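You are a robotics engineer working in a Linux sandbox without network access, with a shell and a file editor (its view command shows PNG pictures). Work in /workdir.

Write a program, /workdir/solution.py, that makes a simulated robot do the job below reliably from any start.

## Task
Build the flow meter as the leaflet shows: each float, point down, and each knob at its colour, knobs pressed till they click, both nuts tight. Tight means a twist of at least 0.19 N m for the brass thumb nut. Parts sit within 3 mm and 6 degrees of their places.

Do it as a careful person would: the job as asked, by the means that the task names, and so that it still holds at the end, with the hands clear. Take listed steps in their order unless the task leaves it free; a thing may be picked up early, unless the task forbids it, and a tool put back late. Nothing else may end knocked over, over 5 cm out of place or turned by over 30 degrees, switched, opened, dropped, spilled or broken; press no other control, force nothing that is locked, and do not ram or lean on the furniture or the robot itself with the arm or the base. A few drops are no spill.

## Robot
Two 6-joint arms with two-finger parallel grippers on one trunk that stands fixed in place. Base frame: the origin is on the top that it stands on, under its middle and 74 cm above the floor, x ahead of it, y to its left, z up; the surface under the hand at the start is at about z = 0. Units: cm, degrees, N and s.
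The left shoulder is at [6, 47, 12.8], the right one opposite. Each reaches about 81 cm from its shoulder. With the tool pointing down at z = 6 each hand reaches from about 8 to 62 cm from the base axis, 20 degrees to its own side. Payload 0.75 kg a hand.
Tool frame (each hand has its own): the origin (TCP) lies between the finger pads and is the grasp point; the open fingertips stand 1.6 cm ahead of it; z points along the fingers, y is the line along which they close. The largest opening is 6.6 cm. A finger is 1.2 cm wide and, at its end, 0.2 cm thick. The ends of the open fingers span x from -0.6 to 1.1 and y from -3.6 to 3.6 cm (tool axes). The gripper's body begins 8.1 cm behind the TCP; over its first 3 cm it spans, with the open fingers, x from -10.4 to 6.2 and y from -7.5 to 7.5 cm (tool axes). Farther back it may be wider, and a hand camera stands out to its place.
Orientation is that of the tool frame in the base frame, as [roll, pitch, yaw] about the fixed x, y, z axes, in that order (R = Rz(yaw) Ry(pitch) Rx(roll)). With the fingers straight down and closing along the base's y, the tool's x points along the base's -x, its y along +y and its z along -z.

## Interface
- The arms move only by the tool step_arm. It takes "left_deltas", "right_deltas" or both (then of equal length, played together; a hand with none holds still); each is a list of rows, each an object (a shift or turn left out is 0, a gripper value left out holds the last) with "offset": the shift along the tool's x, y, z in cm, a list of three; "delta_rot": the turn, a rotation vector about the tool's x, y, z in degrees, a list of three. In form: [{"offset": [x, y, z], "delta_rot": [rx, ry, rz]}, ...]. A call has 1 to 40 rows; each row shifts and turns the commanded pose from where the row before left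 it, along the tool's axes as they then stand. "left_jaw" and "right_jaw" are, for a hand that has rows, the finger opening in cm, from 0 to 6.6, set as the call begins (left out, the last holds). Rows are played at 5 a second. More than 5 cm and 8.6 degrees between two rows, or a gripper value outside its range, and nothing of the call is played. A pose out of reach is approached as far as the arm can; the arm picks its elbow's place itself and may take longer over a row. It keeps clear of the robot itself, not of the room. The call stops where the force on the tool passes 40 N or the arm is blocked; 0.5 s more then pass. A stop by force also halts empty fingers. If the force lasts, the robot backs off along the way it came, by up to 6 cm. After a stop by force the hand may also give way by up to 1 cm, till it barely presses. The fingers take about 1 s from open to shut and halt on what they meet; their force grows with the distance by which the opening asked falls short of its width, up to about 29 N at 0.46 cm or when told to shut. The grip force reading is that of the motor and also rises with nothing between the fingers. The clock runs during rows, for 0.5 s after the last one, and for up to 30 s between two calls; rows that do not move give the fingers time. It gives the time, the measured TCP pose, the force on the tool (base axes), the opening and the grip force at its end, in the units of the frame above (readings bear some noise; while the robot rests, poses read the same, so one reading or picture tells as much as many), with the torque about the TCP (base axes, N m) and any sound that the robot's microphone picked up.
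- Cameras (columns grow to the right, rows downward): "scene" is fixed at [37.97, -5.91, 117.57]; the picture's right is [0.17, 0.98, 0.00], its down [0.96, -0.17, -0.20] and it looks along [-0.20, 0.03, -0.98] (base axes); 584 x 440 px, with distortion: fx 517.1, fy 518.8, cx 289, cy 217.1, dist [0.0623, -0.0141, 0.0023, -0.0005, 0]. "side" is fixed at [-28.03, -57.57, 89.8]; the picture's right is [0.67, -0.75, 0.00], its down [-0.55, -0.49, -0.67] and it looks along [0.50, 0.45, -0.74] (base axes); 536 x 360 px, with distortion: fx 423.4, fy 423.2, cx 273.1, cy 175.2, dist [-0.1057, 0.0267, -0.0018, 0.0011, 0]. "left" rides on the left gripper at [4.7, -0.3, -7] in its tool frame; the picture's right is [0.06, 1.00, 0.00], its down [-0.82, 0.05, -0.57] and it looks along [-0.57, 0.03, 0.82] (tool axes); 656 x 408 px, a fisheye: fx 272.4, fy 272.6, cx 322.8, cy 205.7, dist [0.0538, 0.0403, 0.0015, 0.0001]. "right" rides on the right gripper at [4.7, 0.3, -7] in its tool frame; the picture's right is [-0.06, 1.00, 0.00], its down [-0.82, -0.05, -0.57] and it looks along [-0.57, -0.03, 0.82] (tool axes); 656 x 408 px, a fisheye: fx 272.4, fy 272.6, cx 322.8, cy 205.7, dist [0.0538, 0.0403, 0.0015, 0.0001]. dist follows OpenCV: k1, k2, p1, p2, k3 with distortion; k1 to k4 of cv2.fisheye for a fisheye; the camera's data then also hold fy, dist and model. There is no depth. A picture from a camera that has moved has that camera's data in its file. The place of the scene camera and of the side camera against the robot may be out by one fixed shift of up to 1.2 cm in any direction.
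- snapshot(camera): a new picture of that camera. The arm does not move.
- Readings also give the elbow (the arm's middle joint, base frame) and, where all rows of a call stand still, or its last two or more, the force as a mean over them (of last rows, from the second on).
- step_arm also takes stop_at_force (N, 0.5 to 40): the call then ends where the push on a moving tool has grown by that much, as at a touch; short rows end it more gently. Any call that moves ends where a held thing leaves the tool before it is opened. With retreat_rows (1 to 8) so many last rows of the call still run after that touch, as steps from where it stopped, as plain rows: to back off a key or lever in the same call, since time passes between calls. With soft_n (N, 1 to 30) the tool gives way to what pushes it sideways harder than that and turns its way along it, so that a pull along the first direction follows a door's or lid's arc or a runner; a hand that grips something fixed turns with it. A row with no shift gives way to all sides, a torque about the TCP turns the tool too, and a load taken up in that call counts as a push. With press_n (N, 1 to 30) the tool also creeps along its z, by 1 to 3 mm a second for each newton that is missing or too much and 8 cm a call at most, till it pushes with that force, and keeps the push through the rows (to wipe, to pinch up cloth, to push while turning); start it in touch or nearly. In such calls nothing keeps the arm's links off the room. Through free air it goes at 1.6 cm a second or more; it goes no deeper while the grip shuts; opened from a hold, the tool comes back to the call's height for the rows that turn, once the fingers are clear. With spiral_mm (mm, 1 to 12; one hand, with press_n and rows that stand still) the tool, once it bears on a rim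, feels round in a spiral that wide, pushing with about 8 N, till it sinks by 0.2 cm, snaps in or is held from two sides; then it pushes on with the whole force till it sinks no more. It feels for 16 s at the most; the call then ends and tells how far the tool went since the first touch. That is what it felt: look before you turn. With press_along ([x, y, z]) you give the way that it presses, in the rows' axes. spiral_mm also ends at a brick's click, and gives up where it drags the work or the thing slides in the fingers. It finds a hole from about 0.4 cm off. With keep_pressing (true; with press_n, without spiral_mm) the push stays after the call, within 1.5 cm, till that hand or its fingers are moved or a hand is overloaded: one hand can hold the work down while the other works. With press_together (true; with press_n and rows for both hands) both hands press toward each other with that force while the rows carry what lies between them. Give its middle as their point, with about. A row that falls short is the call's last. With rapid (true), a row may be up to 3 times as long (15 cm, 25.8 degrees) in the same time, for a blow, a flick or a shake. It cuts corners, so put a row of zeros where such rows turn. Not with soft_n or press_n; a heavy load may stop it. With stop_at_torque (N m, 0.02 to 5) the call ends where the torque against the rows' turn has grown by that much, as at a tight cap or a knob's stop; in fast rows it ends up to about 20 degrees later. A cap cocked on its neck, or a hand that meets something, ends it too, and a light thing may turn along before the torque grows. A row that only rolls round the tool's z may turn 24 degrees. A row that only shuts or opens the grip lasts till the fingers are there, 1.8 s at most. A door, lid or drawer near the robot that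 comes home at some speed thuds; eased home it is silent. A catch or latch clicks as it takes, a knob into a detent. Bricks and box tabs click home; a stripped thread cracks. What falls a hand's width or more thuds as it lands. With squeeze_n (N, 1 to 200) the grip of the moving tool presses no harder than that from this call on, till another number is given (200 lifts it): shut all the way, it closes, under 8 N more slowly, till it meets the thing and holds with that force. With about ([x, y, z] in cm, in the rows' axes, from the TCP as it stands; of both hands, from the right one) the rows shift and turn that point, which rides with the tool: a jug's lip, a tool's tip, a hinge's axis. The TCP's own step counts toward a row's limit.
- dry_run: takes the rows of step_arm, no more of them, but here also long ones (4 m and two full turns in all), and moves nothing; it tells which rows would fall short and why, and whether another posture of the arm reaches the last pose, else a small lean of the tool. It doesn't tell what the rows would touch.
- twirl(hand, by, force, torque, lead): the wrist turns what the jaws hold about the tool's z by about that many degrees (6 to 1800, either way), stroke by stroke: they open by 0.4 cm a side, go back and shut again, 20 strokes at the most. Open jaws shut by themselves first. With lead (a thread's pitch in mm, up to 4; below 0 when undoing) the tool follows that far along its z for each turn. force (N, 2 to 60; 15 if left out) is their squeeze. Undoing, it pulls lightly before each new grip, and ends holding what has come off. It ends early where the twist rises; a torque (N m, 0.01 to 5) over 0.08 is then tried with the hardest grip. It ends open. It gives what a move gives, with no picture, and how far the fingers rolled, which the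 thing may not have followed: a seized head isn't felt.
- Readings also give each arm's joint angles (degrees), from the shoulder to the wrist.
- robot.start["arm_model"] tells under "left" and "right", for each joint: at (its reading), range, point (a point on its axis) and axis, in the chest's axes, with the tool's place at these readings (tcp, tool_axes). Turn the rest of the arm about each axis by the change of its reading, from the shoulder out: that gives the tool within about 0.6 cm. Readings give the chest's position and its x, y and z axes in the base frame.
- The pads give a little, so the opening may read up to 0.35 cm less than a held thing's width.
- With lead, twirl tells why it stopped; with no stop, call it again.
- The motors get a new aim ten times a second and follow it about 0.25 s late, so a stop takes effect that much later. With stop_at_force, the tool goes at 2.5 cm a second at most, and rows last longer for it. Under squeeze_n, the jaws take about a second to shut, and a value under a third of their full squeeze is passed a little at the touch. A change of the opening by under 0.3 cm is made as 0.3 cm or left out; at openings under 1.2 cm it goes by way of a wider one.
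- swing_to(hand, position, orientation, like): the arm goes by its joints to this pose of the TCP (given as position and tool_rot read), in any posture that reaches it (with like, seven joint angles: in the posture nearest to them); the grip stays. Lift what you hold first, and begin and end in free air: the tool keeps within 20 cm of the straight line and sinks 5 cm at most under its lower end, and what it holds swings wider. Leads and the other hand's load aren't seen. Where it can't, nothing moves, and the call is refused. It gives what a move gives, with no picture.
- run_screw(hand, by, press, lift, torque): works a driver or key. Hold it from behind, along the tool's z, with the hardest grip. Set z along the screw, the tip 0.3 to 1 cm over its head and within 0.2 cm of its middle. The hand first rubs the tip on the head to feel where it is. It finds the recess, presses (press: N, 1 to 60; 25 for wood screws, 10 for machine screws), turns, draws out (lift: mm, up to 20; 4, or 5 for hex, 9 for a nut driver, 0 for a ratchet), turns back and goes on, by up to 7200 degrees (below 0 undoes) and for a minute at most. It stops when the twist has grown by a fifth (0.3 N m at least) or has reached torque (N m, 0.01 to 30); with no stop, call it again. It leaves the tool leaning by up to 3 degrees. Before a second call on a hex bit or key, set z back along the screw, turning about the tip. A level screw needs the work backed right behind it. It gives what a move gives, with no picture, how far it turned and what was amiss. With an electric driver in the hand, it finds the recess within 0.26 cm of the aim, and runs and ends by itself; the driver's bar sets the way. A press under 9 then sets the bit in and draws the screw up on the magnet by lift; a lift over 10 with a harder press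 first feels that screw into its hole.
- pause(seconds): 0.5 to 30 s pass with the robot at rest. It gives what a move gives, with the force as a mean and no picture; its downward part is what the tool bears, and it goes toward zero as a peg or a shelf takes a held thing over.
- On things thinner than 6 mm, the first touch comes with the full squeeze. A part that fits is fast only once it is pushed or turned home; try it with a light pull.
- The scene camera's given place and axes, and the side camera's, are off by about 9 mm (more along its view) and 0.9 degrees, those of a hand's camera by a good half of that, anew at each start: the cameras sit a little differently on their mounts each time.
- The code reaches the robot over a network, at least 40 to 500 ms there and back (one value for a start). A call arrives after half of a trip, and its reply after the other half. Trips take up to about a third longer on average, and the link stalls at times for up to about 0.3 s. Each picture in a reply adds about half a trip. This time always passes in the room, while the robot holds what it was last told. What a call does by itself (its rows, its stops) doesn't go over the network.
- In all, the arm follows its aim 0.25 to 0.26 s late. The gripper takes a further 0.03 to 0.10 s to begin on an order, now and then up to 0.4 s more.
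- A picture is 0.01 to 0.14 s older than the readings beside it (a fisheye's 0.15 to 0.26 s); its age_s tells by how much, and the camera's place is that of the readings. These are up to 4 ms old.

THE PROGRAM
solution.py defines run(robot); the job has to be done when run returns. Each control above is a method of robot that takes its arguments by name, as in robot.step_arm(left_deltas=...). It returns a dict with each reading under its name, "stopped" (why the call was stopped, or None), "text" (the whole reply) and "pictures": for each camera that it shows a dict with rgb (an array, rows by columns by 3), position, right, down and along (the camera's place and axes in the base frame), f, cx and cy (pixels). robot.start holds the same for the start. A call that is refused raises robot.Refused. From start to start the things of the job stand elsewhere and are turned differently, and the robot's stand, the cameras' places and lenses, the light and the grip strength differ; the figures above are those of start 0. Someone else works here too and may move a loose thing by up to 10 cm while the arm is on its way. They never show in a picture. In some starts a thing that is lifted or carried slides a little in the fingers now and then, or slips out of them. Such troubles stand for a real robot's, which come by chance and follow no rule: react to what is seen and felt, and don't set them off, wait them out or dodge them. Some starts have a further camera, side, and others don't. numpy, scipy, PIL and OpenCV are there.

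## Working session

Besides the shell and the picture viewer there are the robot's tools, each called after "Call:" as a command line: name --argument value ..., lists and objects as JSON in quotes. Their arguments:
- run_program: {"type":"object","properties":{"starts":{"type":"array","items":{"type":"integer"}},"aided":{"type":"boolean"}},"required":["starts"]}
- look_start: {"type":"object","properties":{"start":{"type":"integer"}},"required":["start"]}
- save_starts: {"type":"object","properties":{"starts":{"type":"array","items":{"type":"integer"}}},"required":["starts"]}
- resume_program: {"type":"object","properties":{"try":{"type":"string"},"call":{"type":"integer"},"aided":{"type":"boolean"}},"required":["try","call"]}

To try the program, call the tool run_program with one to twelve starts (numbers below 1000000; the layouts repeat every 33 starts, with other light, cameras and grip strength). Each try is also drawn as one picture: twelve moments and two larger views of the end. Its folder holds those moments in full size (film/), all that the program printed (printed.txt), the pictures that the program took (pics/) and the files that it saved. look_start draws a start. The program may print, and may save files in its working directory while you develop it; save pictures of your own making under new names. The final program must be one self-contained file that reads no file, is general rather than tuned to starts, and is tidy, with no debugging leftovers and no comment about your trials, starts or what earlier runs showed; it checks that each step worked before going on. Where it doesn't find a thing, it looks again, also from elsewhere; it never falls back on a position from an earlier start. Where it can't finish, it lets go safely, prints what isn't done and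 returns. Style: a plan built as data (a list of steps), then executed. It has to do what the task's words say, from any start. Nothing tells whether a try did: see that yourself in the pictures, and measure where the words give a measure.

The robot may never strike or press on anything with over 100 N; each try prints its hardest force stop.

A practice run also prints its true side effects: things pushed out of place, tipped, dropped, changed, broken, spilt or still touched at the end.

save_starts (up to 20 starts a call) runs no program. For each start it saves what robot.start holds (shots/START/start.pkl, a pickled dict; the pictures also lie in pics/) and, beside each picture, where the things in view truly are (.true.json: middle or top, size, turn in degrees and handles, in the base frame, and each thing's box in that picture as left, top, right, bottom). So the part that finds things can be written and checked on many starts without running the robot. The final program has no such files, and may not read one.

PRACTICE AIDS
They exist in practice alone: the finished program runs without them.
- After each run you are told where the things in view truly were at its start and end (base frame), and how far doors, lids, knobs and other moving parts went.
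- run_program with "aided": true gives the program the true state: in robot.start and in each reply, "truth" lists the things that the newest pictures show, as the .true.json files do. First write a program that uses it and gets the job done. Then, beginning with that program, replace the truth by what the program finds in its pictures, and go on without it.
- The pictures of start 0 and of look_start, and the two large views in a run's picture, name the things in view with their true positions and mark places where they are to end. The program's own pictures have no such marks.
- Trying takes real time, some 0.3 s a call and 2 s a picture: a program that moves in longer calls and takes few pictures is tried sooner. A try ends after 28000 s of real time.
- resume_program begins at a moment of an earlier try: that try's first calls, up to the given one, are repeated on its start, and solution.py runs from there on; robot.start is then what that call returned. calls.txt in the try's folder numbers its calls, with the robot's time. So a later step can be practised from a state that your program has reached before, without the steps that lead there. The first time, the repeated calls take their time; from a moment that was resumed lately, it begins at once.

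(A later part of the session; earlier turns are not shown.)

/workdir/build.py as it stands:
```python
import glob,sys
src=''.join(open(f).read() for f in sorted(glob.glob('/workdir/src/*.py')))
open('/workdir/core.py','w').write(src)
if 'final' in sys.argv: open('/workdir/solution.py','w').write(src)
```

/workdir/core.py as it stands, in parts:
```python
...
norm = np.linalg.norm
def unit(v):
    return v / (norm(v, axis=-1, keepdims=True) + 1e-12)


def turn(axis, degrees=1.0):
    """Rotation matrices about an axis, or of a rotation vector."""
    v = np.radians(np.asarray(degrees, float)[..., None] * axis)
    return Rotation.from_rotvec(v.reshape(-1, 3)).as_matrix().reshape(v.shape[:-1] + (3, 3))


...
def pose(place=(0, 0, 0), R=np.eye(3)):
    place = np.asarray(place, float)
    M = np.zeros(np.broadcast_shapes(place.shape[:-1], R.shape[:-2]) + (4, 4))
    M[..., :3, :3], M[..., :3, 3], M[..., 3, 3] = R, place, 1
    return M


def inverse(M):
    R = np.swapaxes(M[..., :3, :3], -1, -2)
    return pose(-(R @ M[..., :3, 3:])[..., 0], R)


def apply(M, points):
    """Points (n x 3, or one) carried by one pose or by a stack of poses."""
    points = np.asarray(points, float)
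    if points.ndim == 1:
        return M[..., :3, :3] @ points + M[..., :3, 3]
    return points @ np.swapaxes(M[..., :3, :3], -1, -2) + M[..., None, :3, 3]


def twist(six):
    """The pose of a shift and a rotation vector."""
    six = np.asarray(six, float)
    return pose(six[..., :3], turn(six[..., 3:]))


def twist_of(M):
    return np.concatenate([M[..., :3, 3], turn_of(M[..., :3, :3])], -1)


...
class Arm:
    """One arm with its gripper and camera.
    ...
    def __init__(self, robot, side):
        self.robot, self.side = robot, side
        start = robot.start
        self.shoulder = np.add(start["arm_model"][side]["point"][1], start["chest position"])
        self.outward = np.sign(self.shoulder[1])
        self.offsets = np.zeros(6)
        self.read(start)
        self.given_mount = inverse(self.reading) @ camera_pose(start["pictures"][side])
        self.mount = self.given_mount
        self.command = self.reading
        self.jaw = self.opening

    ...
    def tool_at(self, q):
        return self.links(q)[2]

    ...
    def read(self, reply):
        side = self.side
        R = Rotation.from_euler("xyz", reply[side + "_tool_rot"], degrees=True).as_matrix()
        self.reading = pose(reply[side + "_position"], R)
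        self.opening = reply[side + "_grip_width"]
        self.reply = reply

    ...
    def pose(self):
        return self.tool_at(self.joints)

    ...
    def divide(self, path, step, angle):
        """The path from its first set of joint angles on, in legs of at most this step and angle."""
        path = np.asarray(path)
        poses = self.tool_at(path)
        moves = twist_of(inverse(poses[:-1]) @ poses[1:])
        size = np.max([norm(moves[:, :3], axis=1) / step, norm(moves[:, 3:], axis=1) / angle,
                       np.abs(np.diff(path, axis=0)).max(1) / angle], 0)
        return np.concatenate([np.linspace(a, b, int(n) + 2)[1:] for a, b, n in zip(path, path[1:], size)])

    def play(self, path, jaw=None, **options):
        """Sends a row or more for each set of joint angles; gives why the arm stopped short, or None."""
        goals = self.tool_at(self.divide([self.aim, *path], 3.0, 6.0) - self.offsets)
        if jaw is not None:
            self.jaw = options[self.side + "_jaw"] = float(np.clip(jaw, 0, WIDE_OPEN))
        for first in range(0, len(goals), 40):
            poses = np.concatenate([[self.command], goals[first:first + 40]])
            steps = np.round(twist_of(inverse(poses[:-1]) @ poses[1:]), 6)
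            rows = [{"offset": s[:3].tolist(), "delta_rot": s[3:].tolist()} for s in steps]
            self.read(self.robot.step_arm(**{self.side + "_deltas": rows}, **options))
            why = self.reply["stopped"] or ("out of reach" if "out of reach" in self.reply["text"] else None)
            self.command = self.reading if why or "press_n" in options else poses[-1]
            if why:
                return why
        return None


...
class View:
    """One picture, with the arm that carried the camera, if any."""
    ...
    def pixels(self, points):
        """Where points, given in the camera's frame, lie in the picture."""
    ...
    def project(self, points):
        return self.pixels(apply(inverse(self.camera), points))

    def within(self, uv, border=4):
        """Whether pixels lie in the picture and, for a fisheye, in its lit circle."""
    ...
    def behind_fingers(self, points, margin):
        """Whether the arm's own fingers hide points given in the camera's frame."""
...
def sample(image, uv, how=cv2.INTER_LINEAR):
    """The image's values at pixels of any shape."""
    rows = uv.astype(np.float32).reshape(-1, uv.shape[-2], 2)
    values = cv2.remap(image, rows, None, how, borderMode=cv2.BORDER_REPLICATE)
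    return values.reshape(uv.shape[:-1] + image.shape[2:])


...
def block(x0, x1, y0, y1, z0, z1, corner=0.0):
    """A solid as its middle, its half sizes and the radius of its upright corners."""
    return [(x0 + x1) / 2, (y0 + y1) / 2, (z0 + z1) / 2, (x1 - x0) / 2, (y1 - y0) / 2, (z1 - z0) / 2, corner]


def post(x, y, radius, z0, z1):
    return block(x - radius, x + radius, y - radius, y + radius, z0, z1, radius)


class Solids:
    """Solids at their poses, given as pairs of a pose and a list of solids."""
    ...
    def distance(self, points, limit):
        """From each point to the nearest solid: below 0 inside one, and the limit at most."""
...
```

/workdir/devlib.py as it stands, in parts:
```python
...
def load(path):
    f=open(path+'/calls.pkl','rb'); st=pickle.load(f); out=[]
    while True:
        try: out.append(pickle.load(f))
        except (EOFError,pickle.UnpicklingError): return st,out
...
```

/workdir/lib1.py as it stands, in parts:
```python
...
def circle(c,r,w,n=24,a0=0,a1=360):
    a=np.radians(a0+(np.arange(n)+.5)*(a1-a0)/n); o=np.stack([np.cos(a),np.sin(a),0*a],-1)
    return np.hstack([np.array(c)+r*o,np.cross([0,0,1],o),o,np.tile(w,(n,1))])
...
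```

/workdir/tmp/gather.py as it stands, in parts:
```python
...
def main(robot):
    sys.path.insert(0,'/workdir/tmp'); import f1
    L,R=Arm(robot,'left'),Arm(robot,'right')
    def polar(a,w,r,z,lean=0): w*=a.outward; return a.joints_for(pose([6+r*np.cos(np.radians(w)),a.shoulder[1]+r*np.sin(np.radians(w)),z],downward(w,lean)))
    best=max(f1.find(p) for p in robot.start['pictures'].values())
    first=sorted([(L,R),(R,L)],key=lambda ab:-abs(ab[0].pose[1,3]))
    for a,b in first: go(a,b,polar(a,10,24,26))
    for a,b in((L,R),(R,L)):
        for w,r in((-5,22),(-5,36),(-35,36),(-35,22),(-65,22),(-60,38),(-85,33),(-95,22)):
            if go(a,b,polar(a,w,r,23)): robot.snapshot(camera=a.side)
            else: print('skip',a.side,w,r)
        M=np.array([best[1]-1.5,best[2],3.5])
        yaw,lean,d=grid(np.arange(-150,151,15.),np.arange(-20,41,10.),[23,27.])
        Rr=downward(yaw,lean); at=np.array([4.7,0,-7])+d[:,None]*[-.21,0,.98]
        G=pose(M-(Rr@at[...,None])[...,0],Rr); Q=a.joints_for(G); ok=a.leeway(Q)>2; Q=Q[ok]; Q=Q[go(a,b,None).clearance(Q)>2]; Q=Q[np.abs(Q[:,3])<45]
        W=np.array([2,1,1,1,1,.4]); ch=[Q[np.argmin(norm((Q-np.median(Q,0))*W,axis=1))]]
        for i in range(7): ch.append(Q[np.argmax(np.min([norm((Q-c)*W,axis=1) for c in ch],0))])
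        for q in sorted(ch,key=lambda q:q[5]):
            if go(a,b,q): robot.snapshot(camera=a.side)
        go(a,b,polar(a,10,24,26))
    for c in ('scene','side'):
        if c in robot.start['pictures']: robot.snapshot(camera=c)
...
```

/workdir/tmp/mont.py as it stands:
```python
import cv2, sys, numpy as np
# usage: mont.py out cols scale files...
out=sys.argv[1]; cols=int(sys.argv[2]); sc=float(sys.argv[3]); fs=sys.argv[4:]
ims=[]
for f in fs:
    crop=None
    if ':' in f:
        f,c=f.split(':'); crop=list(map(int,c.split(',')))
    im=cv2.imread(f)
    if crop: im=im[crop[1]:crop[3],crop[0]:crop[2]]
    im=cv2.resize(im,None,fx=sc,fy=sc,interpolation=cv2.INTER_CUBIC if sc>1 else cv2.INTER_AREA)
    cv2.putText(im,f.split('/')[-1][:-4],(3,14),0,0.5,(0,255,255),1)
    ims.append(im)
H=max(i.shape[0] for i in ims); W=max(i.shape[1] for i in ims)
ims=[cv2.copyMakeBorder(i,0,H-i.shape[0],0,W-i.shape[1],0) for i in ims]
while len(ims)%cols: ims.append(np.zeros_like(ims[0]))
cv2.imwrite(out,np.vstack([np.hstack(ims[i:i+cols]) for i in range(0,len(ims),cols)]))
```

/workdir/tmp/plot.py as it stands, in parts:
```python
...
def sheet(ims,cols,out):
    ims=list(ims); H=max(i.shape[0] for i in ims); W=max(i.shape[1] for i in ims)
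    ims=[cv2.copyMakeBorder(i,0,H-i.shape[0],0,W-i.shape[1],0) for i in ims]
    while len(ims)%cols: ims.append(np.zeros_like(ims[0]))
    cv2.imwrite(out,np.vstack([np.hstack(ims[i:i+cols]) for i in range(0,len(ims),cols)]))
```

Call:
run_program --starts '[0,3,4,13,23,28]'

```text
start 0: the program ran to its end; ended at 59 s after 35 calls; force stops 0; side effects: none; picture: runs/010_start0/film.png
truly, at the start (base frame, cm): flow tube middle [42.6, 31.1, 5.1], turned -87.0 degrees; red float middle [37.0, 25.4, 2.6], turned -87.0 degrees; outlet stopper middle [44.4, -9.7, 2.3], turned -124.0 degrees; flow tube middle [42.8, 25.6, 5.1], turned -87.0 degrees; yellow float middle [29.6, 16.3, 1.1], turned 28.0 degrees; outlet stopper middle [38.6, 0.1, 2.3], turned 101.0 degrees; flow tube middle [43.1, 20.1, 5.1], turned -87.0 degrees; blue float middle [28.8, 37.0, 1.1], turned -122.0 degrees; outlet stopper middle [23.2, -2.4, 2.3], turned 104.0 degrees; spacer sleeve middle [41.0, -19.9, 4.9], turned -109.0 degrees; spacer sleeve middle [35.4, -36.6, 4.9], turned -109.0 degrees; backing plate middle [41.8, -29.5, 5.3], turned -109.0 degrees; head bar middle [9.6, -15.2, 0.8], turned 134.0 degrees; red valve knob middle [10.0, 13.8, 0.9], turned 45.0 degrees; yellow valve knob middle [37.6, 42.5, 0.9], turned -62.0 degrees; blue valve knob middle [20.6, 31.7, 0.9], turned 165.0 degrees
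truly, at the end (base frame, cm): flow tube middle [42.6, 31.1, 5.1], turned -87.0 degrees; red float middle [37.0, 25.4, 2.6], turned -87.0 degrees; outlet stopper middle [44.4, -9.7, 2.3], turned -124.0 degrees; flow tube middle [42.8, 25.6, 5.1], turned -87.0 degrees; yellow float middle [29.6, 16.3, 1.1], turned 28.0 degrees; outlet stopper middle [38.6, 0.1, 2.3], turned 101.0 degrees; flow tube middle [43.1, 20.1, 5.1], turned -87.0 degrees; blue float middle [28.8, 37.0, 1.1], turned -122.0 degrees; outlet stopper middle [23.2, -2.4, 2.3], turned 104.0 degrees; spacer sleeve middle [41.0, -19.9, 4.9], turned -109.0 degrees; spacer sleeve middle [35.4, -36.6, 4.9], turned -109.0 degrees; backing plate middle [41.8, -29.5, 5.3], turned -109.0 degrees; head bar middle [9.6, -15.2, 0.8], turned 134.0 degrees; red valve knob middle [10.0, 13.8, 0.9], turned 45.0 degrees; yellow valve knob middle [37.6, 42.5, 0.9], turned -62.0 degrees; blue valve knob middle [20.6, 31.7, 0.9], turned 165.0 degrees

start 3: the program ran to its end; ended at 52 s after 35 calls; force stops 0; side effects: none; picture: runs/010_start3/film.png
truly, at the start (base frame, cm): flow tube middle [40.8, 34.9, 5.1], turned -76.0 degrees; red float middle [26.4, 25.4, 1.1], turned -14.0 degrees; outlet stopper middle [18.6, -40.6, 1.1], turned 156.0 degrees; flow tube middle [42.2, 29.6, 5.1], turned -76.0 degrees; yellow float middle [30.6, 16.2, 1.1], turned -141.0 degrees; outlet stopper middle [32.0, -51.0, 2.3], turned -32.0 degrees; flow tube middle [43.6, 24.3, 5.1], turned -76.0 degrees; blue float middle [26.3, 33.8, 1.1], turned -157.0 degrees; outlet stopper middle [19.7, -11.1, 2.3], turned 77.0 degrees; spacer sleeve middle [36.9, -18.8, 4.9], turned -101.0 degrees;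 spacer sleeve middle [33.4, -36.0, 4.9], turned -101.0 degrees; backing plate middle [38.9, -28.2, 5.3], turned -101.0 degrees; head bar middle [7.6, -22.6, 0.8], turned -58.0 degrees; red valve knob middle [15.3, 4.9, 0.9], turned 4.0 degrees; yellow valve knob middle [1.7, 20.6, 0.9], turned -93.0 degrees; blue valve knob middle [24.2, 14.4, 0.9], turned 134.0 degrees
truly, at the end (base frame, cm): flow tube middle [40.8, 34.9, 5.1], turned -76.0 degrees; red float middle [26.4, 25.4, 1.1], turned -14.0 degrees; outlet stopper middle [18.6, -40.6, 1.1], turned 156.0 degrees; flow tube middle [42.2, 29.6, 5.1], turned -76.0 degrees; yellow float middle [30.6, 16.2, 1.1], turned -141.0 degrees; outlet stopper middle [32.0, -51.0, 2.3], turned -32.0 degrees; flow tube middle [43.6, 24.3, 5.1], turned -76.0 degrees; blue float middle [26.3, 33.8, 1.1], turned -157.0 degrees; outlet stopper middle [19.7, -11.1, 2.3], turned 77.0 degrees; spacer sleeve middle [36.9, -18.8, 4.9], turned -101.0 degrees; spacer sleeve middle [33.4, -36.0, 4.9], turned -101.0 degrees; backing plate middle [38.9, -28.2, 5.3], turned -101.0 degrees; head bar middle [7.6, -22.6, 0.8], turned -58.0 degrees; red valve knob middle [15.3, 4.9, 0.9], turned 4.0 degrees; yellow valve knob middle [1.7, 20.6, 0.9], turned -93.0 degrees; blue valve knob middle [24.2, 14.4, 0.9], turned 134.0 degrees

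start 4: the program ran to its end; ended at 52 s after 35 calls; force stops 0; side effects: none; picture: runs/010_start4/film.png
truly, at the start (base frame, cm): flow tube middle [41.0, 31.5, 5.1], turned -86.0 degrees; red float middle [35.6, 25.6, 2.6], turned -86.0 degrees; outlet stopper middle [29.4, 11.0, 2.9], turned 115.0 degrees; flow tube middle [41.4, 26.0, 5.1], turned -86.0 degrees; yellow float middle [24.6, 24.3, 1.1], turned -89.0 degrees; outlet stopper middle [28.1, -10.3, 2.9], turned 77.0 degrees; flow tube middle [41.7, 20.5, 5.1], turned -86.0 degrees; blue float middle [24.9, 33.8, 1.1], turned 63.0 degrees; outlet stopper middle [40.8, -44.8, 2.3], turned 40.0 degrees; spacer sleeve middle [36.4, -18.1, 4.9], turned -91.0 degrees; spacer sleeve middle [36.3, -35.7, 4.9], turned -91.0 degrees; backing plate middle [40.1, -26.9, 5.3], turned -91.0 degrees; head bar middle [11.8, -25.1, 0.8], turned 122.0 degrees; red valve knob middle [28.4, 17.6, 0.9], turned -27.0 degrees; yellow valve knob middle [34.1, 41.8, 0.9], turned 109.0 degrees; blue valve knob middle [8.5, 12.9, 0.9], turned -78.0 degrees
truly, at the end (base frame, cm): flow tube middle [41.0, 31.5, 5.1], turned -86.0 degrees; red float middle [35.6, 25.6, 2.6], turned -86.0 degrees; outlet stopper middle [29.4, 11.0, 2.9], turned 115.0 degrees; flow tube middle [41.4, 26.0, 5.1], turned -86.0 degrees; yellow float middle [24.6, 24.3, 1.1], turned -89.0 degrees; outlet stopper middle [28.1, -10.3, 2.9], turned 77.0 degrees; flow tube middle [41.7, 20.5, 5.1], turned -86.0 degrees; blue float middle [24.9, 33.8, 1.1], turned 63.0 degrees; outlet stopper middle [40.8, -44.8, 2.3], turned 40.0 degrees; spacer sleeve middle [36.4, -18.1, 4.9], turned -91.0 degrees; spacer sleeve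 middle [36.3, -35.7, 4.9], turned -91.0 degrees; backing plate middle [40.1, -26.9, 5.3], turned -91.0 degrees; head bar middle [11.8, -25.1, 0.8], turned 122.0 degrees; red valve knob middle [28.4, 17.6, 0.9], turned -27.0 degrees; yellow valve knob middle [34.1, 41.8, 0.9], turned 109.0 degrees; blue valve knob middle [8.5, 12.9, 0.9], turned -78.0 degrees

start 13: the program ran to its end; ended at 64 s after 35 calls; force stops 0; side effects: none; picture: runs/010_start13/film.png
truly, at the start (base frame, cm): flow tube middle [32.0, 38.5, 5.1], turned -86.0 degrees; red float middle [26.7, 32.6, 2.6], turned -86.0 degrees; outlet stopper middle [37.0, -2.4, 2.3], turned -35.0 degrees; flow tube middle [32.4, 33.0, 5.1], turned -86.0 degrees; yellow float middle [27.1, 27.1, 2.6], turned -86.0 degrees; outlet stopper middle [15.5, -8.2, 2.3], turned -16.0 degrees; flow tube middle [32.8, 27.5, 5.1], turned -86.0 degrees; blue float middle [20.8, 46.3, 1.1], turned 131.0 degrees; outlet stopper middle [6.1, -22.1, 2.3], turned 13.0 degrees; spacer sleeve middle [28.5, -10.4, 4.9], turned -77.0 degrees; spacer sleeve middle [32.4, -27.5, 4.9], turned -77.0 degrees; backing plate middle [34.2, -18.1, 5.3], turned -77.0 degrees; head bar middle [1.8, -16.9, 0.8], turned 34.0 degrees; red valve knob middle [3.5, 25.6, 0.9], turned 34.0 degrees; yellow valve knob middle [16.9, 27.9, 0.9], turned -6.0 degrees; blue valve knob middle [10.3, 36.5, 0.9], turned -30.0 degrees
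truly, at the end (base frame, cm): flow tube middle [32.0, 38.5, 5.1], turned -86.0 degrees; red float middle [26.7, 32.6, 2.6], turned -86.0 degrees; outlet stopper middle [37.0, -2.4, 2.3], turned -35.0 degrees; flow tube middle [32.4, 33.0, 5.1], turned -86.0 degrees; outlet stopper middle [15.5, -8.2, 2.3], turned -16.0 degrees; flow tube middle [32.8, 27.5, 5.1], turned -86.0 degrees; blue float middle [20.8, 46.3, 1.1], turned 131.0 degrees; outlet stopper middle [6.1, -22.1, 2.3], turned 13.0 degrees; spacer sleeve middle [28.5, -10.4, 4.9], turned -77.0 degrees; spacer sleeve middle [32.4, -27.5, 4.9], turned -77.0 degrees; backing plate middle [34.2, -18.1, 5.3], turned -77.0 degrees; head bar middle [1.8, -16.9, 0.8], turned 34.0 degrees; red valve knob middle [3.5, 25.6, 0.9], turned 34.0 degrees; yellow valve knob middle [16.9, 27.9, 0.9], turned -6.0 degrees; blue valve knob middle [10.3, 36.5, 0.9], turned -30.0 degrees; brass thumb nut middle [9.8, -32.6, 0.7], turned -143.0 degrees

start 23: the program ran to its end; ended at 58 s after 35 calls; force stops 0; side effects: none; picture: runs/010_start23/film.png
truly, at the start (base frame, cm): flow tube middle [39.8, 22.2, 5.1], turned -97.0 degrees; red float middle [24.1, 14.2, 1.1], turned 57.0 degrees; outlet stopper middle [46.5, -34.5, 2.3], turned 7.0 degrees; flow tube middle [39.1, 16.8, 5.1], turned -97.0 degrees; yellow float middle [24.6, 10.2, 1.1], turned -67.0 degrees; outlet stopper middle [40.2, -55.0, 2.3], turned 75.0 degrees; flow tube middle [38.4, 11.3, 5.1], turned -97.0 degrees; blue float middle [26.4, 27.0, 1.1], turned 91.0 degrees; outlet stopper middle [42.6, -40.1, 2.3], turned -28.0 degrees; spacer sleeve middle [34.0, -28.2, 4.9], turned -89.0 degrees; spacer sleeve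 middle [34.3, -45.8, 4.9], turned -89.0 degrees; backing plate middle [38.0, -37.0, 5.3], turned -89.0 degrees; head bar middle [9.1, -20.6, 0.8], turned 116.0 degrees; red valve knob middle [7.5, 2.7, 0.9], turned 55.0 degrees; yellow valve knob middle [31.7, 29.4, 0.9], turned 156.0 degrees; blue valve knob middle [18.8, 9.6, 0.9], turned 138.0 degrees
truly, at the end (base frame, cm): flow tube middle [39.8, 22.2, 5.1], turned -97.0 degrees; red float middle [24.1, 14.2, 1.1], turned 57.0 degrees; outlet stopper middle [46.5, -34.5, 2.3], turned 7.0 degrees; flow tube middle [39.1, 16.8, 5.1], turned -97.0 degrees; yellow float middle [24.6, 10.2, 1.1], turned -67.0 degrees; outlet stopper middle [40.2, -55.0, 2.3], turned 75.0 degrees; flow tube middle [38.4, 11.3, 5.1], turned -97.0 degrees; outlet stopper middle [42.6, -40.1, 2.3], turned -28.0 degrees; spacer sleeve middle [34.0, -28.2, 4.9], turned -89.0 degrees; spacer sleeve middle [34.3, -45.8, 4.9], turned -89.0 degrees; backing plate middle [38.0, -37.0, 5.3], turned -89.0 degrees; head bar middle [9.1, -20.6, 0.8], turned 116.0 degrees; red valve knob middle [7.5, 2.7, 0.9], turned 55.0 degrees; yellow valve knob middle [31.7, 29.4, 0.9], turned 156.0 degrees; blue valve knob middle [18.8, 9.6, 0.9], turned 138.0 degrees; brass thumb nut middle [18.9, -53.3, 0.7], turned -97.0 degrees

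start 28: the program ran to its end; ended at 56 s after 35 calls; force stops 0; side effects: none; picture: runs/010_start28/film.png
truly, at the start (base frame, cm): flow tube middle [35.3, 29.3, 5.1], turned -89.0 degrees; red float middle [41.5, 27.0, 1.1], turned -165.0 degrees; outlet stopper middle [20.3, -39.5, 1.6], turned 151.0 degrees; flow tube middle [35.4, 23.8, 5.1], turned -89.0 degrees; yellow float middle [37.1, 11.1, 1.1], turned -72.0 degrees; outlet stopper middle [16.2, -3.9, 2.3], turned -40.0 degrees; flow tube middle [35.4, 18.3, 5.1], turned -89.0 degrees; blue float middle [24.7, 29.8, 1.1], turned -12.0 degrees; outlet stopper middle [31.1, -12.8, 2.3], turned 16.0 degrees; spacer sleeve middle [36.9, -23.2, 4.9], turned -100.0 degrees; spacer sleeve middle [33.8, -40.5, 4.9], turned -100.0 degrees; backing plate middle [39.1, -32.5, 5.3], turned -100.0 degrees; head bar middle [23.5, -41.5, 0.8], turned -85.0 degrees; red valve knob middle [19.1, 10.1, 0.9], turned -94.0 degrees; yellow valve knob middle [17.2, 29.8, 0.9], turned -74.0 degrees; blue valve knob middle [23.0, 17.6, 0.9], turned -51.0 degrees
truly, at the end (base frame, cm): flow tube middle [35.3, 29.3, 5.1], turned -89.0 degrees; red float middle [41.5, 27.0, 1.1], turned -165.0 degrees; outlet stopper middle [20.3, -39.5, 1.6], turned 151.0 degrees; flow tube middle [35.4, 23.8, 5.1], turned -89.0 degrees; yellow float middle [37.1, 11.1, 1.1], turned -72.0 degrees; outlet stopper middle [16.2, -3.9, 2.3], turned -40.0 degrees; flow tube middle [35.4, 18.3, 5.1], turned -89.0 degrees; blue float middle [24.7, 29.8, 1.1], turned -12.0 degrees; outlet stopper middle [31.1, -12.8, 2.3], turned 16.0 degrees; spacer sleeve middle [36.9, -23.2, 4.9], turned -100.0 degrees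; spacer sleeve middle [33.8, -40.5, 4.9], turned -100.0 degrees; backing plate middle [39.1, -32.5, 5.3], turned -100.0 degrees; head bar middle [23.5, -41.5, 0.8], turned -85.0 degrees; red valve knob middle [19.1, 10.1, 0.9], turned -94.0 degrees; yellow valve knob middle [17.2, 29.8, 0.9], turned -74.0 degrees; blue valve knob middle [23.0, 17.6, 0.9], turned -51.0 degrees
```

```bash
cd /workdir && python3 - <<'EOF'
from core import *
from devlib import *
np.set_printoptions(precision=2,suppress=True,linewidth=200)
st,c=load('runs/010_start0')
print(len(c)); print(np.array([r['offset']+r['delta_rot'] for r in c[-1][1]['left_deltas']])[:4]); print(c[-3][2]['text'][:900]); print(c[-3][2]['left_joint angles'])
for x in c[:-1]:
    if x[0]=='step_arm' and ('reach' in x[2]['text'] or x[2]['stopped']): print(x[2]['text'][:300])
EOF
```

```text
35
[[ 0.05 -2.49 -0.25  1.08 -0.71 -8.95]
 [ 0.29 -2.43 -0.25  1.11 -0.6  -8.96]
 [ 0.52 -2.35 -0.24  1.13 -0.49 -8.96]
 [ 0.73 -2.25 -0.24  1.14 -0.38 -8.97]]
time_s: 58.1
left_position: [25.86, 5.27, 21.83]
left_tool_rot: [-180.0, -19.6, -44.5]
left_contact_force: [2.7, -5.8, 1.9]
left_mean force: [2.36, -6.26, 2.1]
left_wrist_torque: [0.06, 0.08, 0.04]
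left_grip_width: 6.6
left_gripper_force: 0.1
left_joint angles: [67.8, 7.8, 0.0, 84.2, -8.1, 70.0, -155.2]
left_elbow: [9.79, 37.69, 41.69]
right_position: [29.66, -51.2, 25.68]
right_tool_rot: [179.1, -0.4, 169.9]
right_contact_force: [0.9, 0.8, 0.2]
right_mean force: [0.45, 0.23, 0.17]
right_wrist_torque: [0.01, 0.0, -0.02]
right_grip_width: 6.6
right_gripper_force: 0.1
right_joint angles: [-10.8, -22.0, 0.0, 106.6, 0.9, 95.8, -0.7]
right_elbow: [0.42, -45.88, 42.89]
left joints allow a turn about the tool's z of: [20.0, -330.0]
chest position: [-0.0, -0.01, 12.81]
chest axes: [[1.0, 0.0, 0.0], [0.0, 1.0, 0.0], [0.0, 0.0, 1.0]]
[67.8, 7.8, 0.0, 84.2, -8.1, 70.0, -155.2]
```

```bash
cd /workdir && python3 - <<'EOF'
s=open('src/20_arm.py').read()
s=s.replace('''        path = np.asarray(path)
        poses = self.tool_at(path)
        moves = twist_of(inverse(poses[:-1]) @ poses[1:])
        size = np.max([norm(moves[:, :3], axis=1) / step, norm(moves[:, 3:], axis=1) / angle,
                       np.abs(np.diff(path, axis=0)).max(1) / angle], 0)
        return np.concatenate([np.linspace(a, b, int(n) + 2)[1:] for a, b, n in zip(path, path[1:], size)])
''','''        legs = []
        for a, b in zip(path, path[1:]):
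            poses = self.tool_at(np.linspace(a, b, 7))
            moves = 6 * twist_of(inverse(poses[:-1]) @ poses[1:])
            count = max(norm(moves[:, :3], axis=1).max() / step, norm(moves[:, 3:], axis=1).max() / angle,
                        np.abs(b - a).max() / angle)
            legs += list(np.linspace(a, b, int(count) + 2)[1:])
        return np.array(legs)
''').replace("3.0, 6.0)","3.0, 7.0)")
open('src/20_arm.py','w').write(s)
EOF
cat > src/35_shapes.py <<'EOF'


# ---------------------------------------------------------------- the things

# Weights of red, green and blue whose sum is higher inside an edge than outside; ANY takes any contrast.
ANY = np.zeros(3)
BRIGHT = np.array([0.3, 0.4, 0.3])
GREY = np.array([0.8, -1.4, 0.6])
PAINTS = {"red": np.array([1, -0.7, -0.3]), "yellow": np.array([0.5, 0.5, -1]), "blue": np.array([-0.8, -0.2, 1])}


def ring(x, y, z, radius, paint, count=20):
    """Samples of an edge, in rows of point, tangent, outward direction and paint."""
    out = turn(Z, (np.arange(count) + 0.5) * 360 / count) @ X
    return np.hstack([(x, y, z) + radius * out, np.cross(Z, out), out, np.tile(paint, (count, 1))])


def line(a, b, outward, paint, count):
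    along = np.subtract(b, a)
    points = a + along * (np.arange(count)[:, None] + 0.5) / count
    return np.hstack([points, np.tile([*unit(along), *outward, *paint], (count, 1))])


def rectangle(x0, x1, y0, y1, z, paint, corner=0.3, spacing=0.7):
    across, along = int((x1 - x0) / spacing) + 1, int((y1 - y0) / spacing) + 1
    return np.vstack(
        [line((x, y0 + corner, z), (x, y1 - corner, z), s * X, paint, along) for x, s in ((x0, -1), (x1, 1))]
        + [line((x0 + corner, y, z), (x1 - corner, y, z), s * Y, paint, across) for y, s in ((y0, -1), (y1, 1))])


@dataclass(eq=False)
class Shape:
    """What a thing fills, and the edges that show it.

    A turned thing has a profile of (z, radius) points, from which its outline
    is worked out for each view.
    """
    name: str
    solids: list
    edges: np.ndarray = field(default_factory=lambda: np.zeros((0, 12)))
    profile: np.ndarray = None
    paint: np.ndarray = field(default_factory=lambda: ANY)

    @property
    def height(self):
        return max(solid[2] + solid[5] for solid in self.solids)

    def outline(self, eye):
        """The edge samples that face an eye at this point of the thing's frame."""
        own = Solids([(pose(), self.solids)])
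        edges = self.edges[~hidden(own, self.edges[:, :3], eye, -0.04)]
        if self.profile is None:
            return edges
        rim = self.silhouette(eye)
        beside = rim[:, :3] + 0.08 * rim[:, 6:9]
        ray = beside[:, None] + unit(beside - eye)[:, None] * np.arange(-6, 6, 0.08)[:, None]
        radius = np.interp(ray[..., 2], *self.profile.T, left=-1, right=-1)
        return np.vstack([edges, rim[~(norm(ray[..., :2], axis=-1) < radius).any(1)]])

    def silhouette(self, eye):
        z, r = np.vstack([(self.profile[0, 0], 0), self.profile, (self.profile[-1, 0], 0)]).T
        normals = unit(np.stack([np.diff(z), -np.diff(r)], -1))
        bearing, far = np.degrees(np.arctan2(eye[1], eye[0])), np.hypot(*eye[:2]) + 1e-6
        rows = []
        for k, (radial, axial) in enumerate(normals):
            cosine = (r[k] - axial * (eye[2] - z[k]) / max(radial, 1e-9)) / far
            if radial > 0.1 and abs(cosine) < 1:
                for side in (1, -1):
                    out = turn(Z, bearing + side * np.degrees(np.arccos(cosine))) @ X
                    rows.append(line(r[k] * out + z[k] * Z, r[k + 1] * out + z[k + 1] * Z, radial * out + axial * Z,
                                     self.paint, int(3.5 * (z[k + 1] - z[k]) ** 0.8) + 1))
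            if k:
                corner = ring(0, 0, z[k], r[k], self.paint, int(10 + 22 * r[k]))
                faces = [n[0] * corner[:, 6:9] + n[1] * Z for n in normals[k - 1:k + 1]]
                facing = [(face * (eye - corner[:, :3])).sum(1) for face in faces]
                corner[:, 6:9] = unit(faces[0] * np.abs(facing[1])[:, None] + faces[1] * np.abs(facing[0])[:, None])
                rows.append(corner[facing[0] * facing[1] < 0])
        return np.vstack(rows)


def hidden(solids, points, eye, margin):
    """Whether solids, grown by the margin, stand between the points and the eye."""
    if not len(points):
        return np.zeros(0, bool)
    steps = np.append(np.arange(0.3 + 3 * max(margin, 0), 6, 0.25), np.arange(6, 22, 0.45))
    ray = eye - points
    steps = np.minimum(steps, norm(ray, axis=1, keepdims=True))
    return (solids.distance(points[:, None] + unit(ray)[:, None] * steps[..., None], 1.0) < margin).any(1)


def turned(name, profile, paint, edges=()):
    walls = zip(profile, profile[1:])
    solids = [post(0, 0, max(r0, r1), z0, z1) for (z0, r0), (z1, r1) in walls if z1 > z0]
    return Shape(name, solids, np.vstack([np.zeros((0, 12)), *edges]), np.array(profile, float), paint)


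@dataclass(eq=False)
class Thing:
    shape: Shape
    pose: np.ndarray
    state: str = "loose"


def solids_of(things):
    return Solids([(thing.pose, thing.shape.solids) for thing in things])
EOF
cat > src/45_fit.py <<'EOF'


# ---------------------------------------------------------------- fitting edges to pictures

@dataclass
class Fit:
    pose: np.ndarray
    information: np.ndarray
    support: float
    count: float


def visible_edges(shape, where, view, hiders=None):
    to_camera = inverse(view.camera) @ where
    edges = shape.outline(inverse(to_camera)[:3, 3])
    points = apply(to_camera, edges[:, :3])
    keep = view.within(view.pixels(points)) & (points[:, 2] > 0)
    edges, points = edges[keep], points[keep]
    if view.arm and shape is not FINGERS:
        edges = edges[~view.behind_fingers(points, 0.03)]
    if hiders is not None:
        edges = edges[~hidden(hiders, apply(where, edges[:, :3]), view.camera[:3, 3], 0.05)]
    return edges


def edge_pixels(edges, to_camera, view):
    """The samples' pixels, and the outward normals of their edges in the picture."""
    uv, ahead, out = (view.pixels(apply(to_camera, edges[:, :3] + 0.01 * step))
                      for step in (0, edges[:, 3:6], edges[:, 6:9]))
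    normal = unit(ahead - uv)[:, ::-1] * [-1, 1]
    return uv, normal * np.sign((normal * (out - uv)).sum(1))[:, None]


def contrast(inside_less_outside, paint):
    any_kind = ~paint.any(-1)
    return np.where(any_kind, 0.6 * norm(inside_less_outside, axis=-1), (inside_less_outside * paint).sum(-1))


def find_edges(view, uv, normal, paint, reach):
    """How far along each normal an edge lies, and a weight for its strength."""
    steps = np.arange(-reach - 2, reach + 2.01, 0.25)
    image = view.rgb.astype(np.float32)
    colours = sum(sample(image, (uv + k * normal[:, ::-1] * [-1, 1])[:, None] + steps[:, None] * normal[:, None],
                         cv2.INTER_CUBIC) for k in (-1, 0, 1)) / 3
    slope = contrast(-4 * ndimage.gaussian_filter1d(colours, 2.6, axis=1, order=1, mode="nearest"), paint[:, None])
    before, here, after, steps = slope[:, :-2], slope[:, 1:-1], slope[:, 2:], steps[1:-1]
    peak = (here > before) & (here >= after) & (here > 0) & (np.abs(steps) <= reach)
    best = np.where(peak, np.sqrt(np.abs(here)) * np.exp(-0.5 * (steps / reach)**2), -1).argmax(1)
    a, b, c, found = (values[np.arange(len(uv)), best] for values in (before, here, after, peak))
    offset = steps[best] + np.where(found, 0.125 * (a - c) / np.minimum(a - 2 * b + c, -1e-9), 0)
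    return offset, found * np.clip((b - 2) / 5, 0, 1)


def refine(shape, start, sights, guess, spread, reaches):
    """Moves a pose till its edges lie on those of the pictures; sights pairs each view with its edges."""
    where, prior = start, np.diag(1 / np.square(spread))
    for reach in reaches:
        slopes, offsets, strengths = [], [], []
        for view, camera, edges in sights:
            to_camera = inverse(camera) @ where
            uv, normal = edge_pixels(edges, to_camera, view)
            offset, strength = find_edges(view, uv, normal, edges[:, 9:], reach)
            moved = view.pixels(apply(to_camera, edges[:, None, :3] + 1e-3 * np.eye(3))) - uv[:, None]
            slope = 1e3 * (moved * normal[:, None]).sum(-1)
            slopes.append(np.hstack([slope, np.radians(np.cross(edges[:, :3], slope))]))
            offsets.append(offset)
            strengths.append(strength * view.within(uv))
        J, offset, strength = np.vstack(slopes), np.concatenate(offsets), np.concatenate(strengths)
        astray, step = twist_of(inverse(guess) @ where), np.zeros(6)
        for width in (0.8, 0.6, 0.45, 0.4, 0.4):
            weight = strength / (1 + ((offset - J @ step) / (width * reach))**2)**2
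            information = J.T @ (J * weight[:, None])
            step = np.linalg.solve(information + prior, J.T @ (weight * offset) - prior @ astray)
        where = where @ twist(step)
    return Fit(where, information, weight.mean(), weight.sum())


def likely_poses(sights, guess, spread, tries):
    """Poses round the guess, those first whose edges have the most contrast in the pictures."""
    steps = np.random.default_rng(0).normal(0, 1, (tries, 6))
    steps[0] = 0
    poses = guess @ twist(steps * spread)
    scores = np.zeros(tries)
    for view, camera, edges in sights:
        edges = edges[::len(edges) // 90 + 1]
        normal = edge_pixels(edges, inverse(camera) @ guess, view)[1]
        uv = view.pixels(apply(inverse(camera) @ poses, edges[:, :3]))
        image = cv2.GaussianBlur(view.rgb.astype(np.float32), (0, 0), 1.0)
        step = contrast(sample(image, uv - 1.8 * normal) - sample(image, uv + 1.8 * normal), edges[:, 9:])
        scores += (np.tanh(np.maximum(step, 0) / 30) * view.within(uv)).sum(1)
    return poses[np.argsort(-scores)]


def fit(shape, guess, views, spread, hiders=None, tries=0):
    """The pose of a thing, known beforehand within a spread along and about its axes."""
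    def sights_at(where):
        sights = [(view, view.camera, visible_edges(shape, where, view, hiders)) for view in views]
        return [sight for sight in sights if len(sight[2]) > 3]

    spread = np.maximum(spread, 1e-4)
    unseen = Fit(guess, np.zeros((6, 6)), 0.0, 0.0)
    sights = sights_at(guess)
    if not sights:
        return unseen
    starts = [guess, *likely_poses(sights, guess, spread, tries)[:3]] if tries else [guess]
    best = max((refine(shape, start, sights, guess, spread, (5, 3, 2)) for start in starts), key=lambda f: f.count)
    sights = sights_at(best.pose)
    return refine(shape, best.pose, sights, guess, spread, (2.5, 1.6, 1.6)) if sights else unseen
EOF
cat > src/40_models.py <<'EOF'


COLOUR_Y = {"red": 4.6, "yellow": 0.0, "blue": -4.6}
DECK, KNOB_DECK, KNOB_X, ROD_Y, ROD_TOP = 3.7, 2.73, -4.21, 8.6, 15.25

METER = Shape(
    "meter",
    [block(-6.7, 3.4, -11.85, 11.85, 0, 0.6), block(-2, 2.79, -9.77, 9.77, 0, DECK),
     block(-6.19, -2, -7.16, 7.16, 0, KNOB_DECK)]
    + [post(KNOB_X, y, 0.3, KNOB_DECK, DECK + 0.5) for y in COLOUR_Y.values()]
    + [post(KNOB_X, y, 0.6, KNOB_DECK, DECK - 0.7) for y in COLOUR_Y.values()]
    + [block(2.79, 5.0, y - 0.4, y + 0.4, 1.3, 2.5) for y in COLOUR_Y.values()]
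    + [post(0, y, 0.3, DECK, ROD_TOP) for y in (ROD_Y, -ROD_Y)],
    np.vstack([edges for colour, y in COLOUR_Y.items() for edges in (
        ring(KNOB_X, y, KNOB_DECK, 1.477, PAINTS[colour]), ring(KNOB_X, y, KNOB_DECK, 1.098, -PAINTS[colour]),
        ring(0, y, DECK, 1.418, PAINTS[colour]))]
        + [rectangle(-2, 2.79, -9.77, 9.77, DECK, BRIGHT), line((-6.187, -6.8, KNOB_DECK), (-6.187, 6.8, KNOB_DECK), -X, BRIGHT, 20)]
        + [line((-5.9, s * 7.156, KNOB_DECK), (-2.6, s * 7.156, KNOB_DECK), s * Y, BRIGHT, 6) for s in (1, -1)]))

FINGERS = Shape("fingers", [])
EOF
python3 build.py; cat > tmp/dv.py <<'EOF'
import sys,pickle,time; sys.path.insert(0,'/workdir'); sys.path.insert(0,'/workdir/tmp')
from core import *
import core
from devlib import *
from plot import *
np.set_printoptions(precision=2,suppress=True,linewidth=220)
class St:
    def __init__(s,st): s.start=st
def views_of(path):
    st,calls=load(path); A={h:Arm(St(st),h) for h in('left','right')}; V=[]
    for i,(n,kw,r) in enumerate(calls):
        if isinstance(r,str): continue
        if n=='snapshot':
            c=kw['camera']; v=View(r['pictures'][c],A.get(c)); v.call=i+1; v.truth=r.get('truth'); V.append(v)
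        elif 'left_position' in r:
            for a in A.values(): a.read(r)
    return st,A,V
def show(view,items,sc=2,crop=None,hiders=None,gamma=1,label=''):
    im=cv2.resize(np.uint8(255*(view.rgb[:,:,::-1]/255)**gamma),None,fx=sc,fy=sc,interpolation=cv2.INTER_CUBIC); allu=[]
    for (sh,wh),col in zip(items,[(255,0,255),(0,255,255),(255,255,0)]*20):
        e=visible_edges(sh,wh,view,hiders); uv=view.project(apply(wh,e[:,:3])); allu+=list(uv)
        for u in uv: cv2.circle(im,tuple(np.round(((u+.5)*sc-.5)*8).astype(int)),7,col,-1,cv2.LINE_AA,3)
    if crop:
        c=np.mean(allu,0) if allu else np.array(view.rgb.shape[1::-1])/2
        im=cv2.getRectSubPix(im,(int(crop[0]*sc),int(crop[1]*sc)),tuple(np.round(c*sc).tolist()))
    cv2.putText(im,label,(3,14),0,.5,(0,255,255)); return im
TRUTH={s:list(t.values()) if isinstance(t,dict) else t for s,t in pickle.load(open('/workdir/tmp/allt.pkl','rb')).items()}
EOF
python3 - <<'EOF'
import sys; sys.path.insert(0,'tmp')
from dv import *
st,A,V=views_of('runs/010_start4')
sheet([cv2.resize(v.rgb[:,:,::-1],None,fx=.66,fy=.66,interpolation=cv2.INTER_AREA) for v in V],4,'tmp/a.png')
EOF
```

```text
(no output)
```

View /workdir/tmp/a.png

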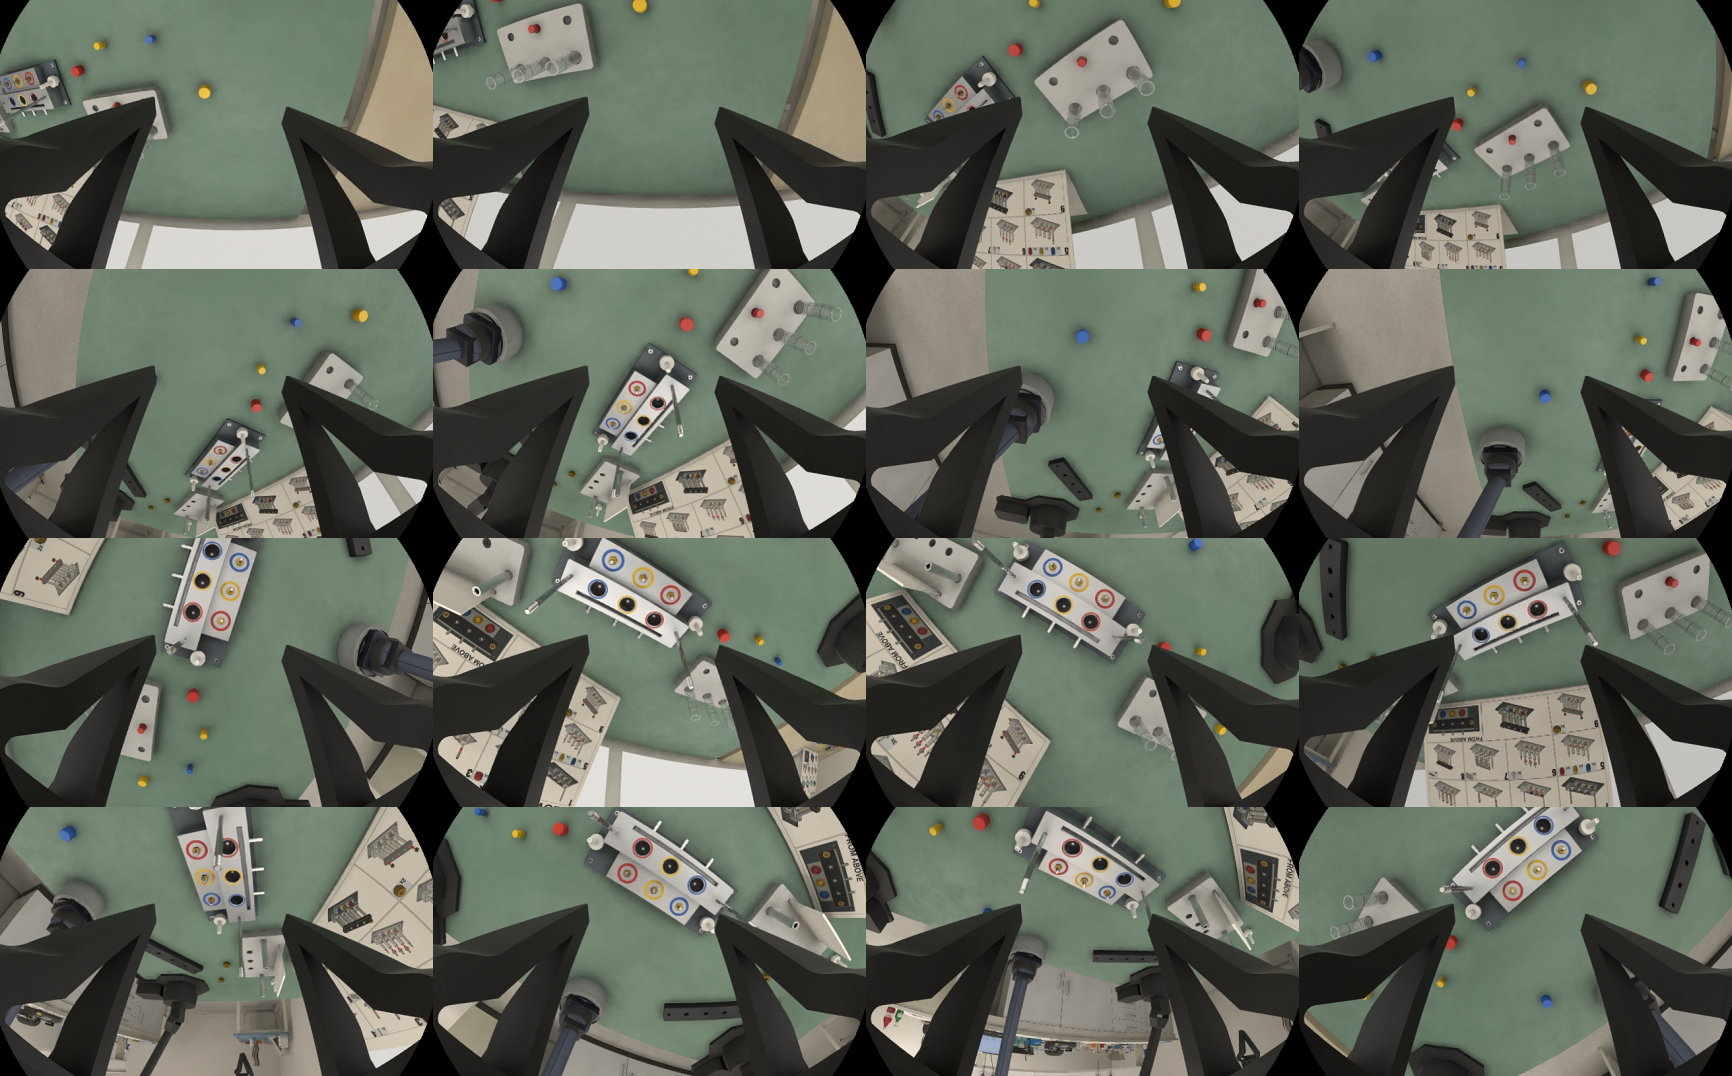

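```bash
cd /workdir && P=runs/006_start0/pics; python3 tmp/mont.py tmp/a.png 4 5 $P/170_left.png:320,140,400,220 $P/172_left.png:310,130,390,210 $P/170_left.png:365,195,445,275 $P/168_left.png:365,245,445,325 $P/202_right.png:260,110,340,210 $P/200_right.png:280,120,360,210 $P/211_right.png:218,90,298,170 $P/209_right.png:178,40,258,120
```

```text
(no output)
```

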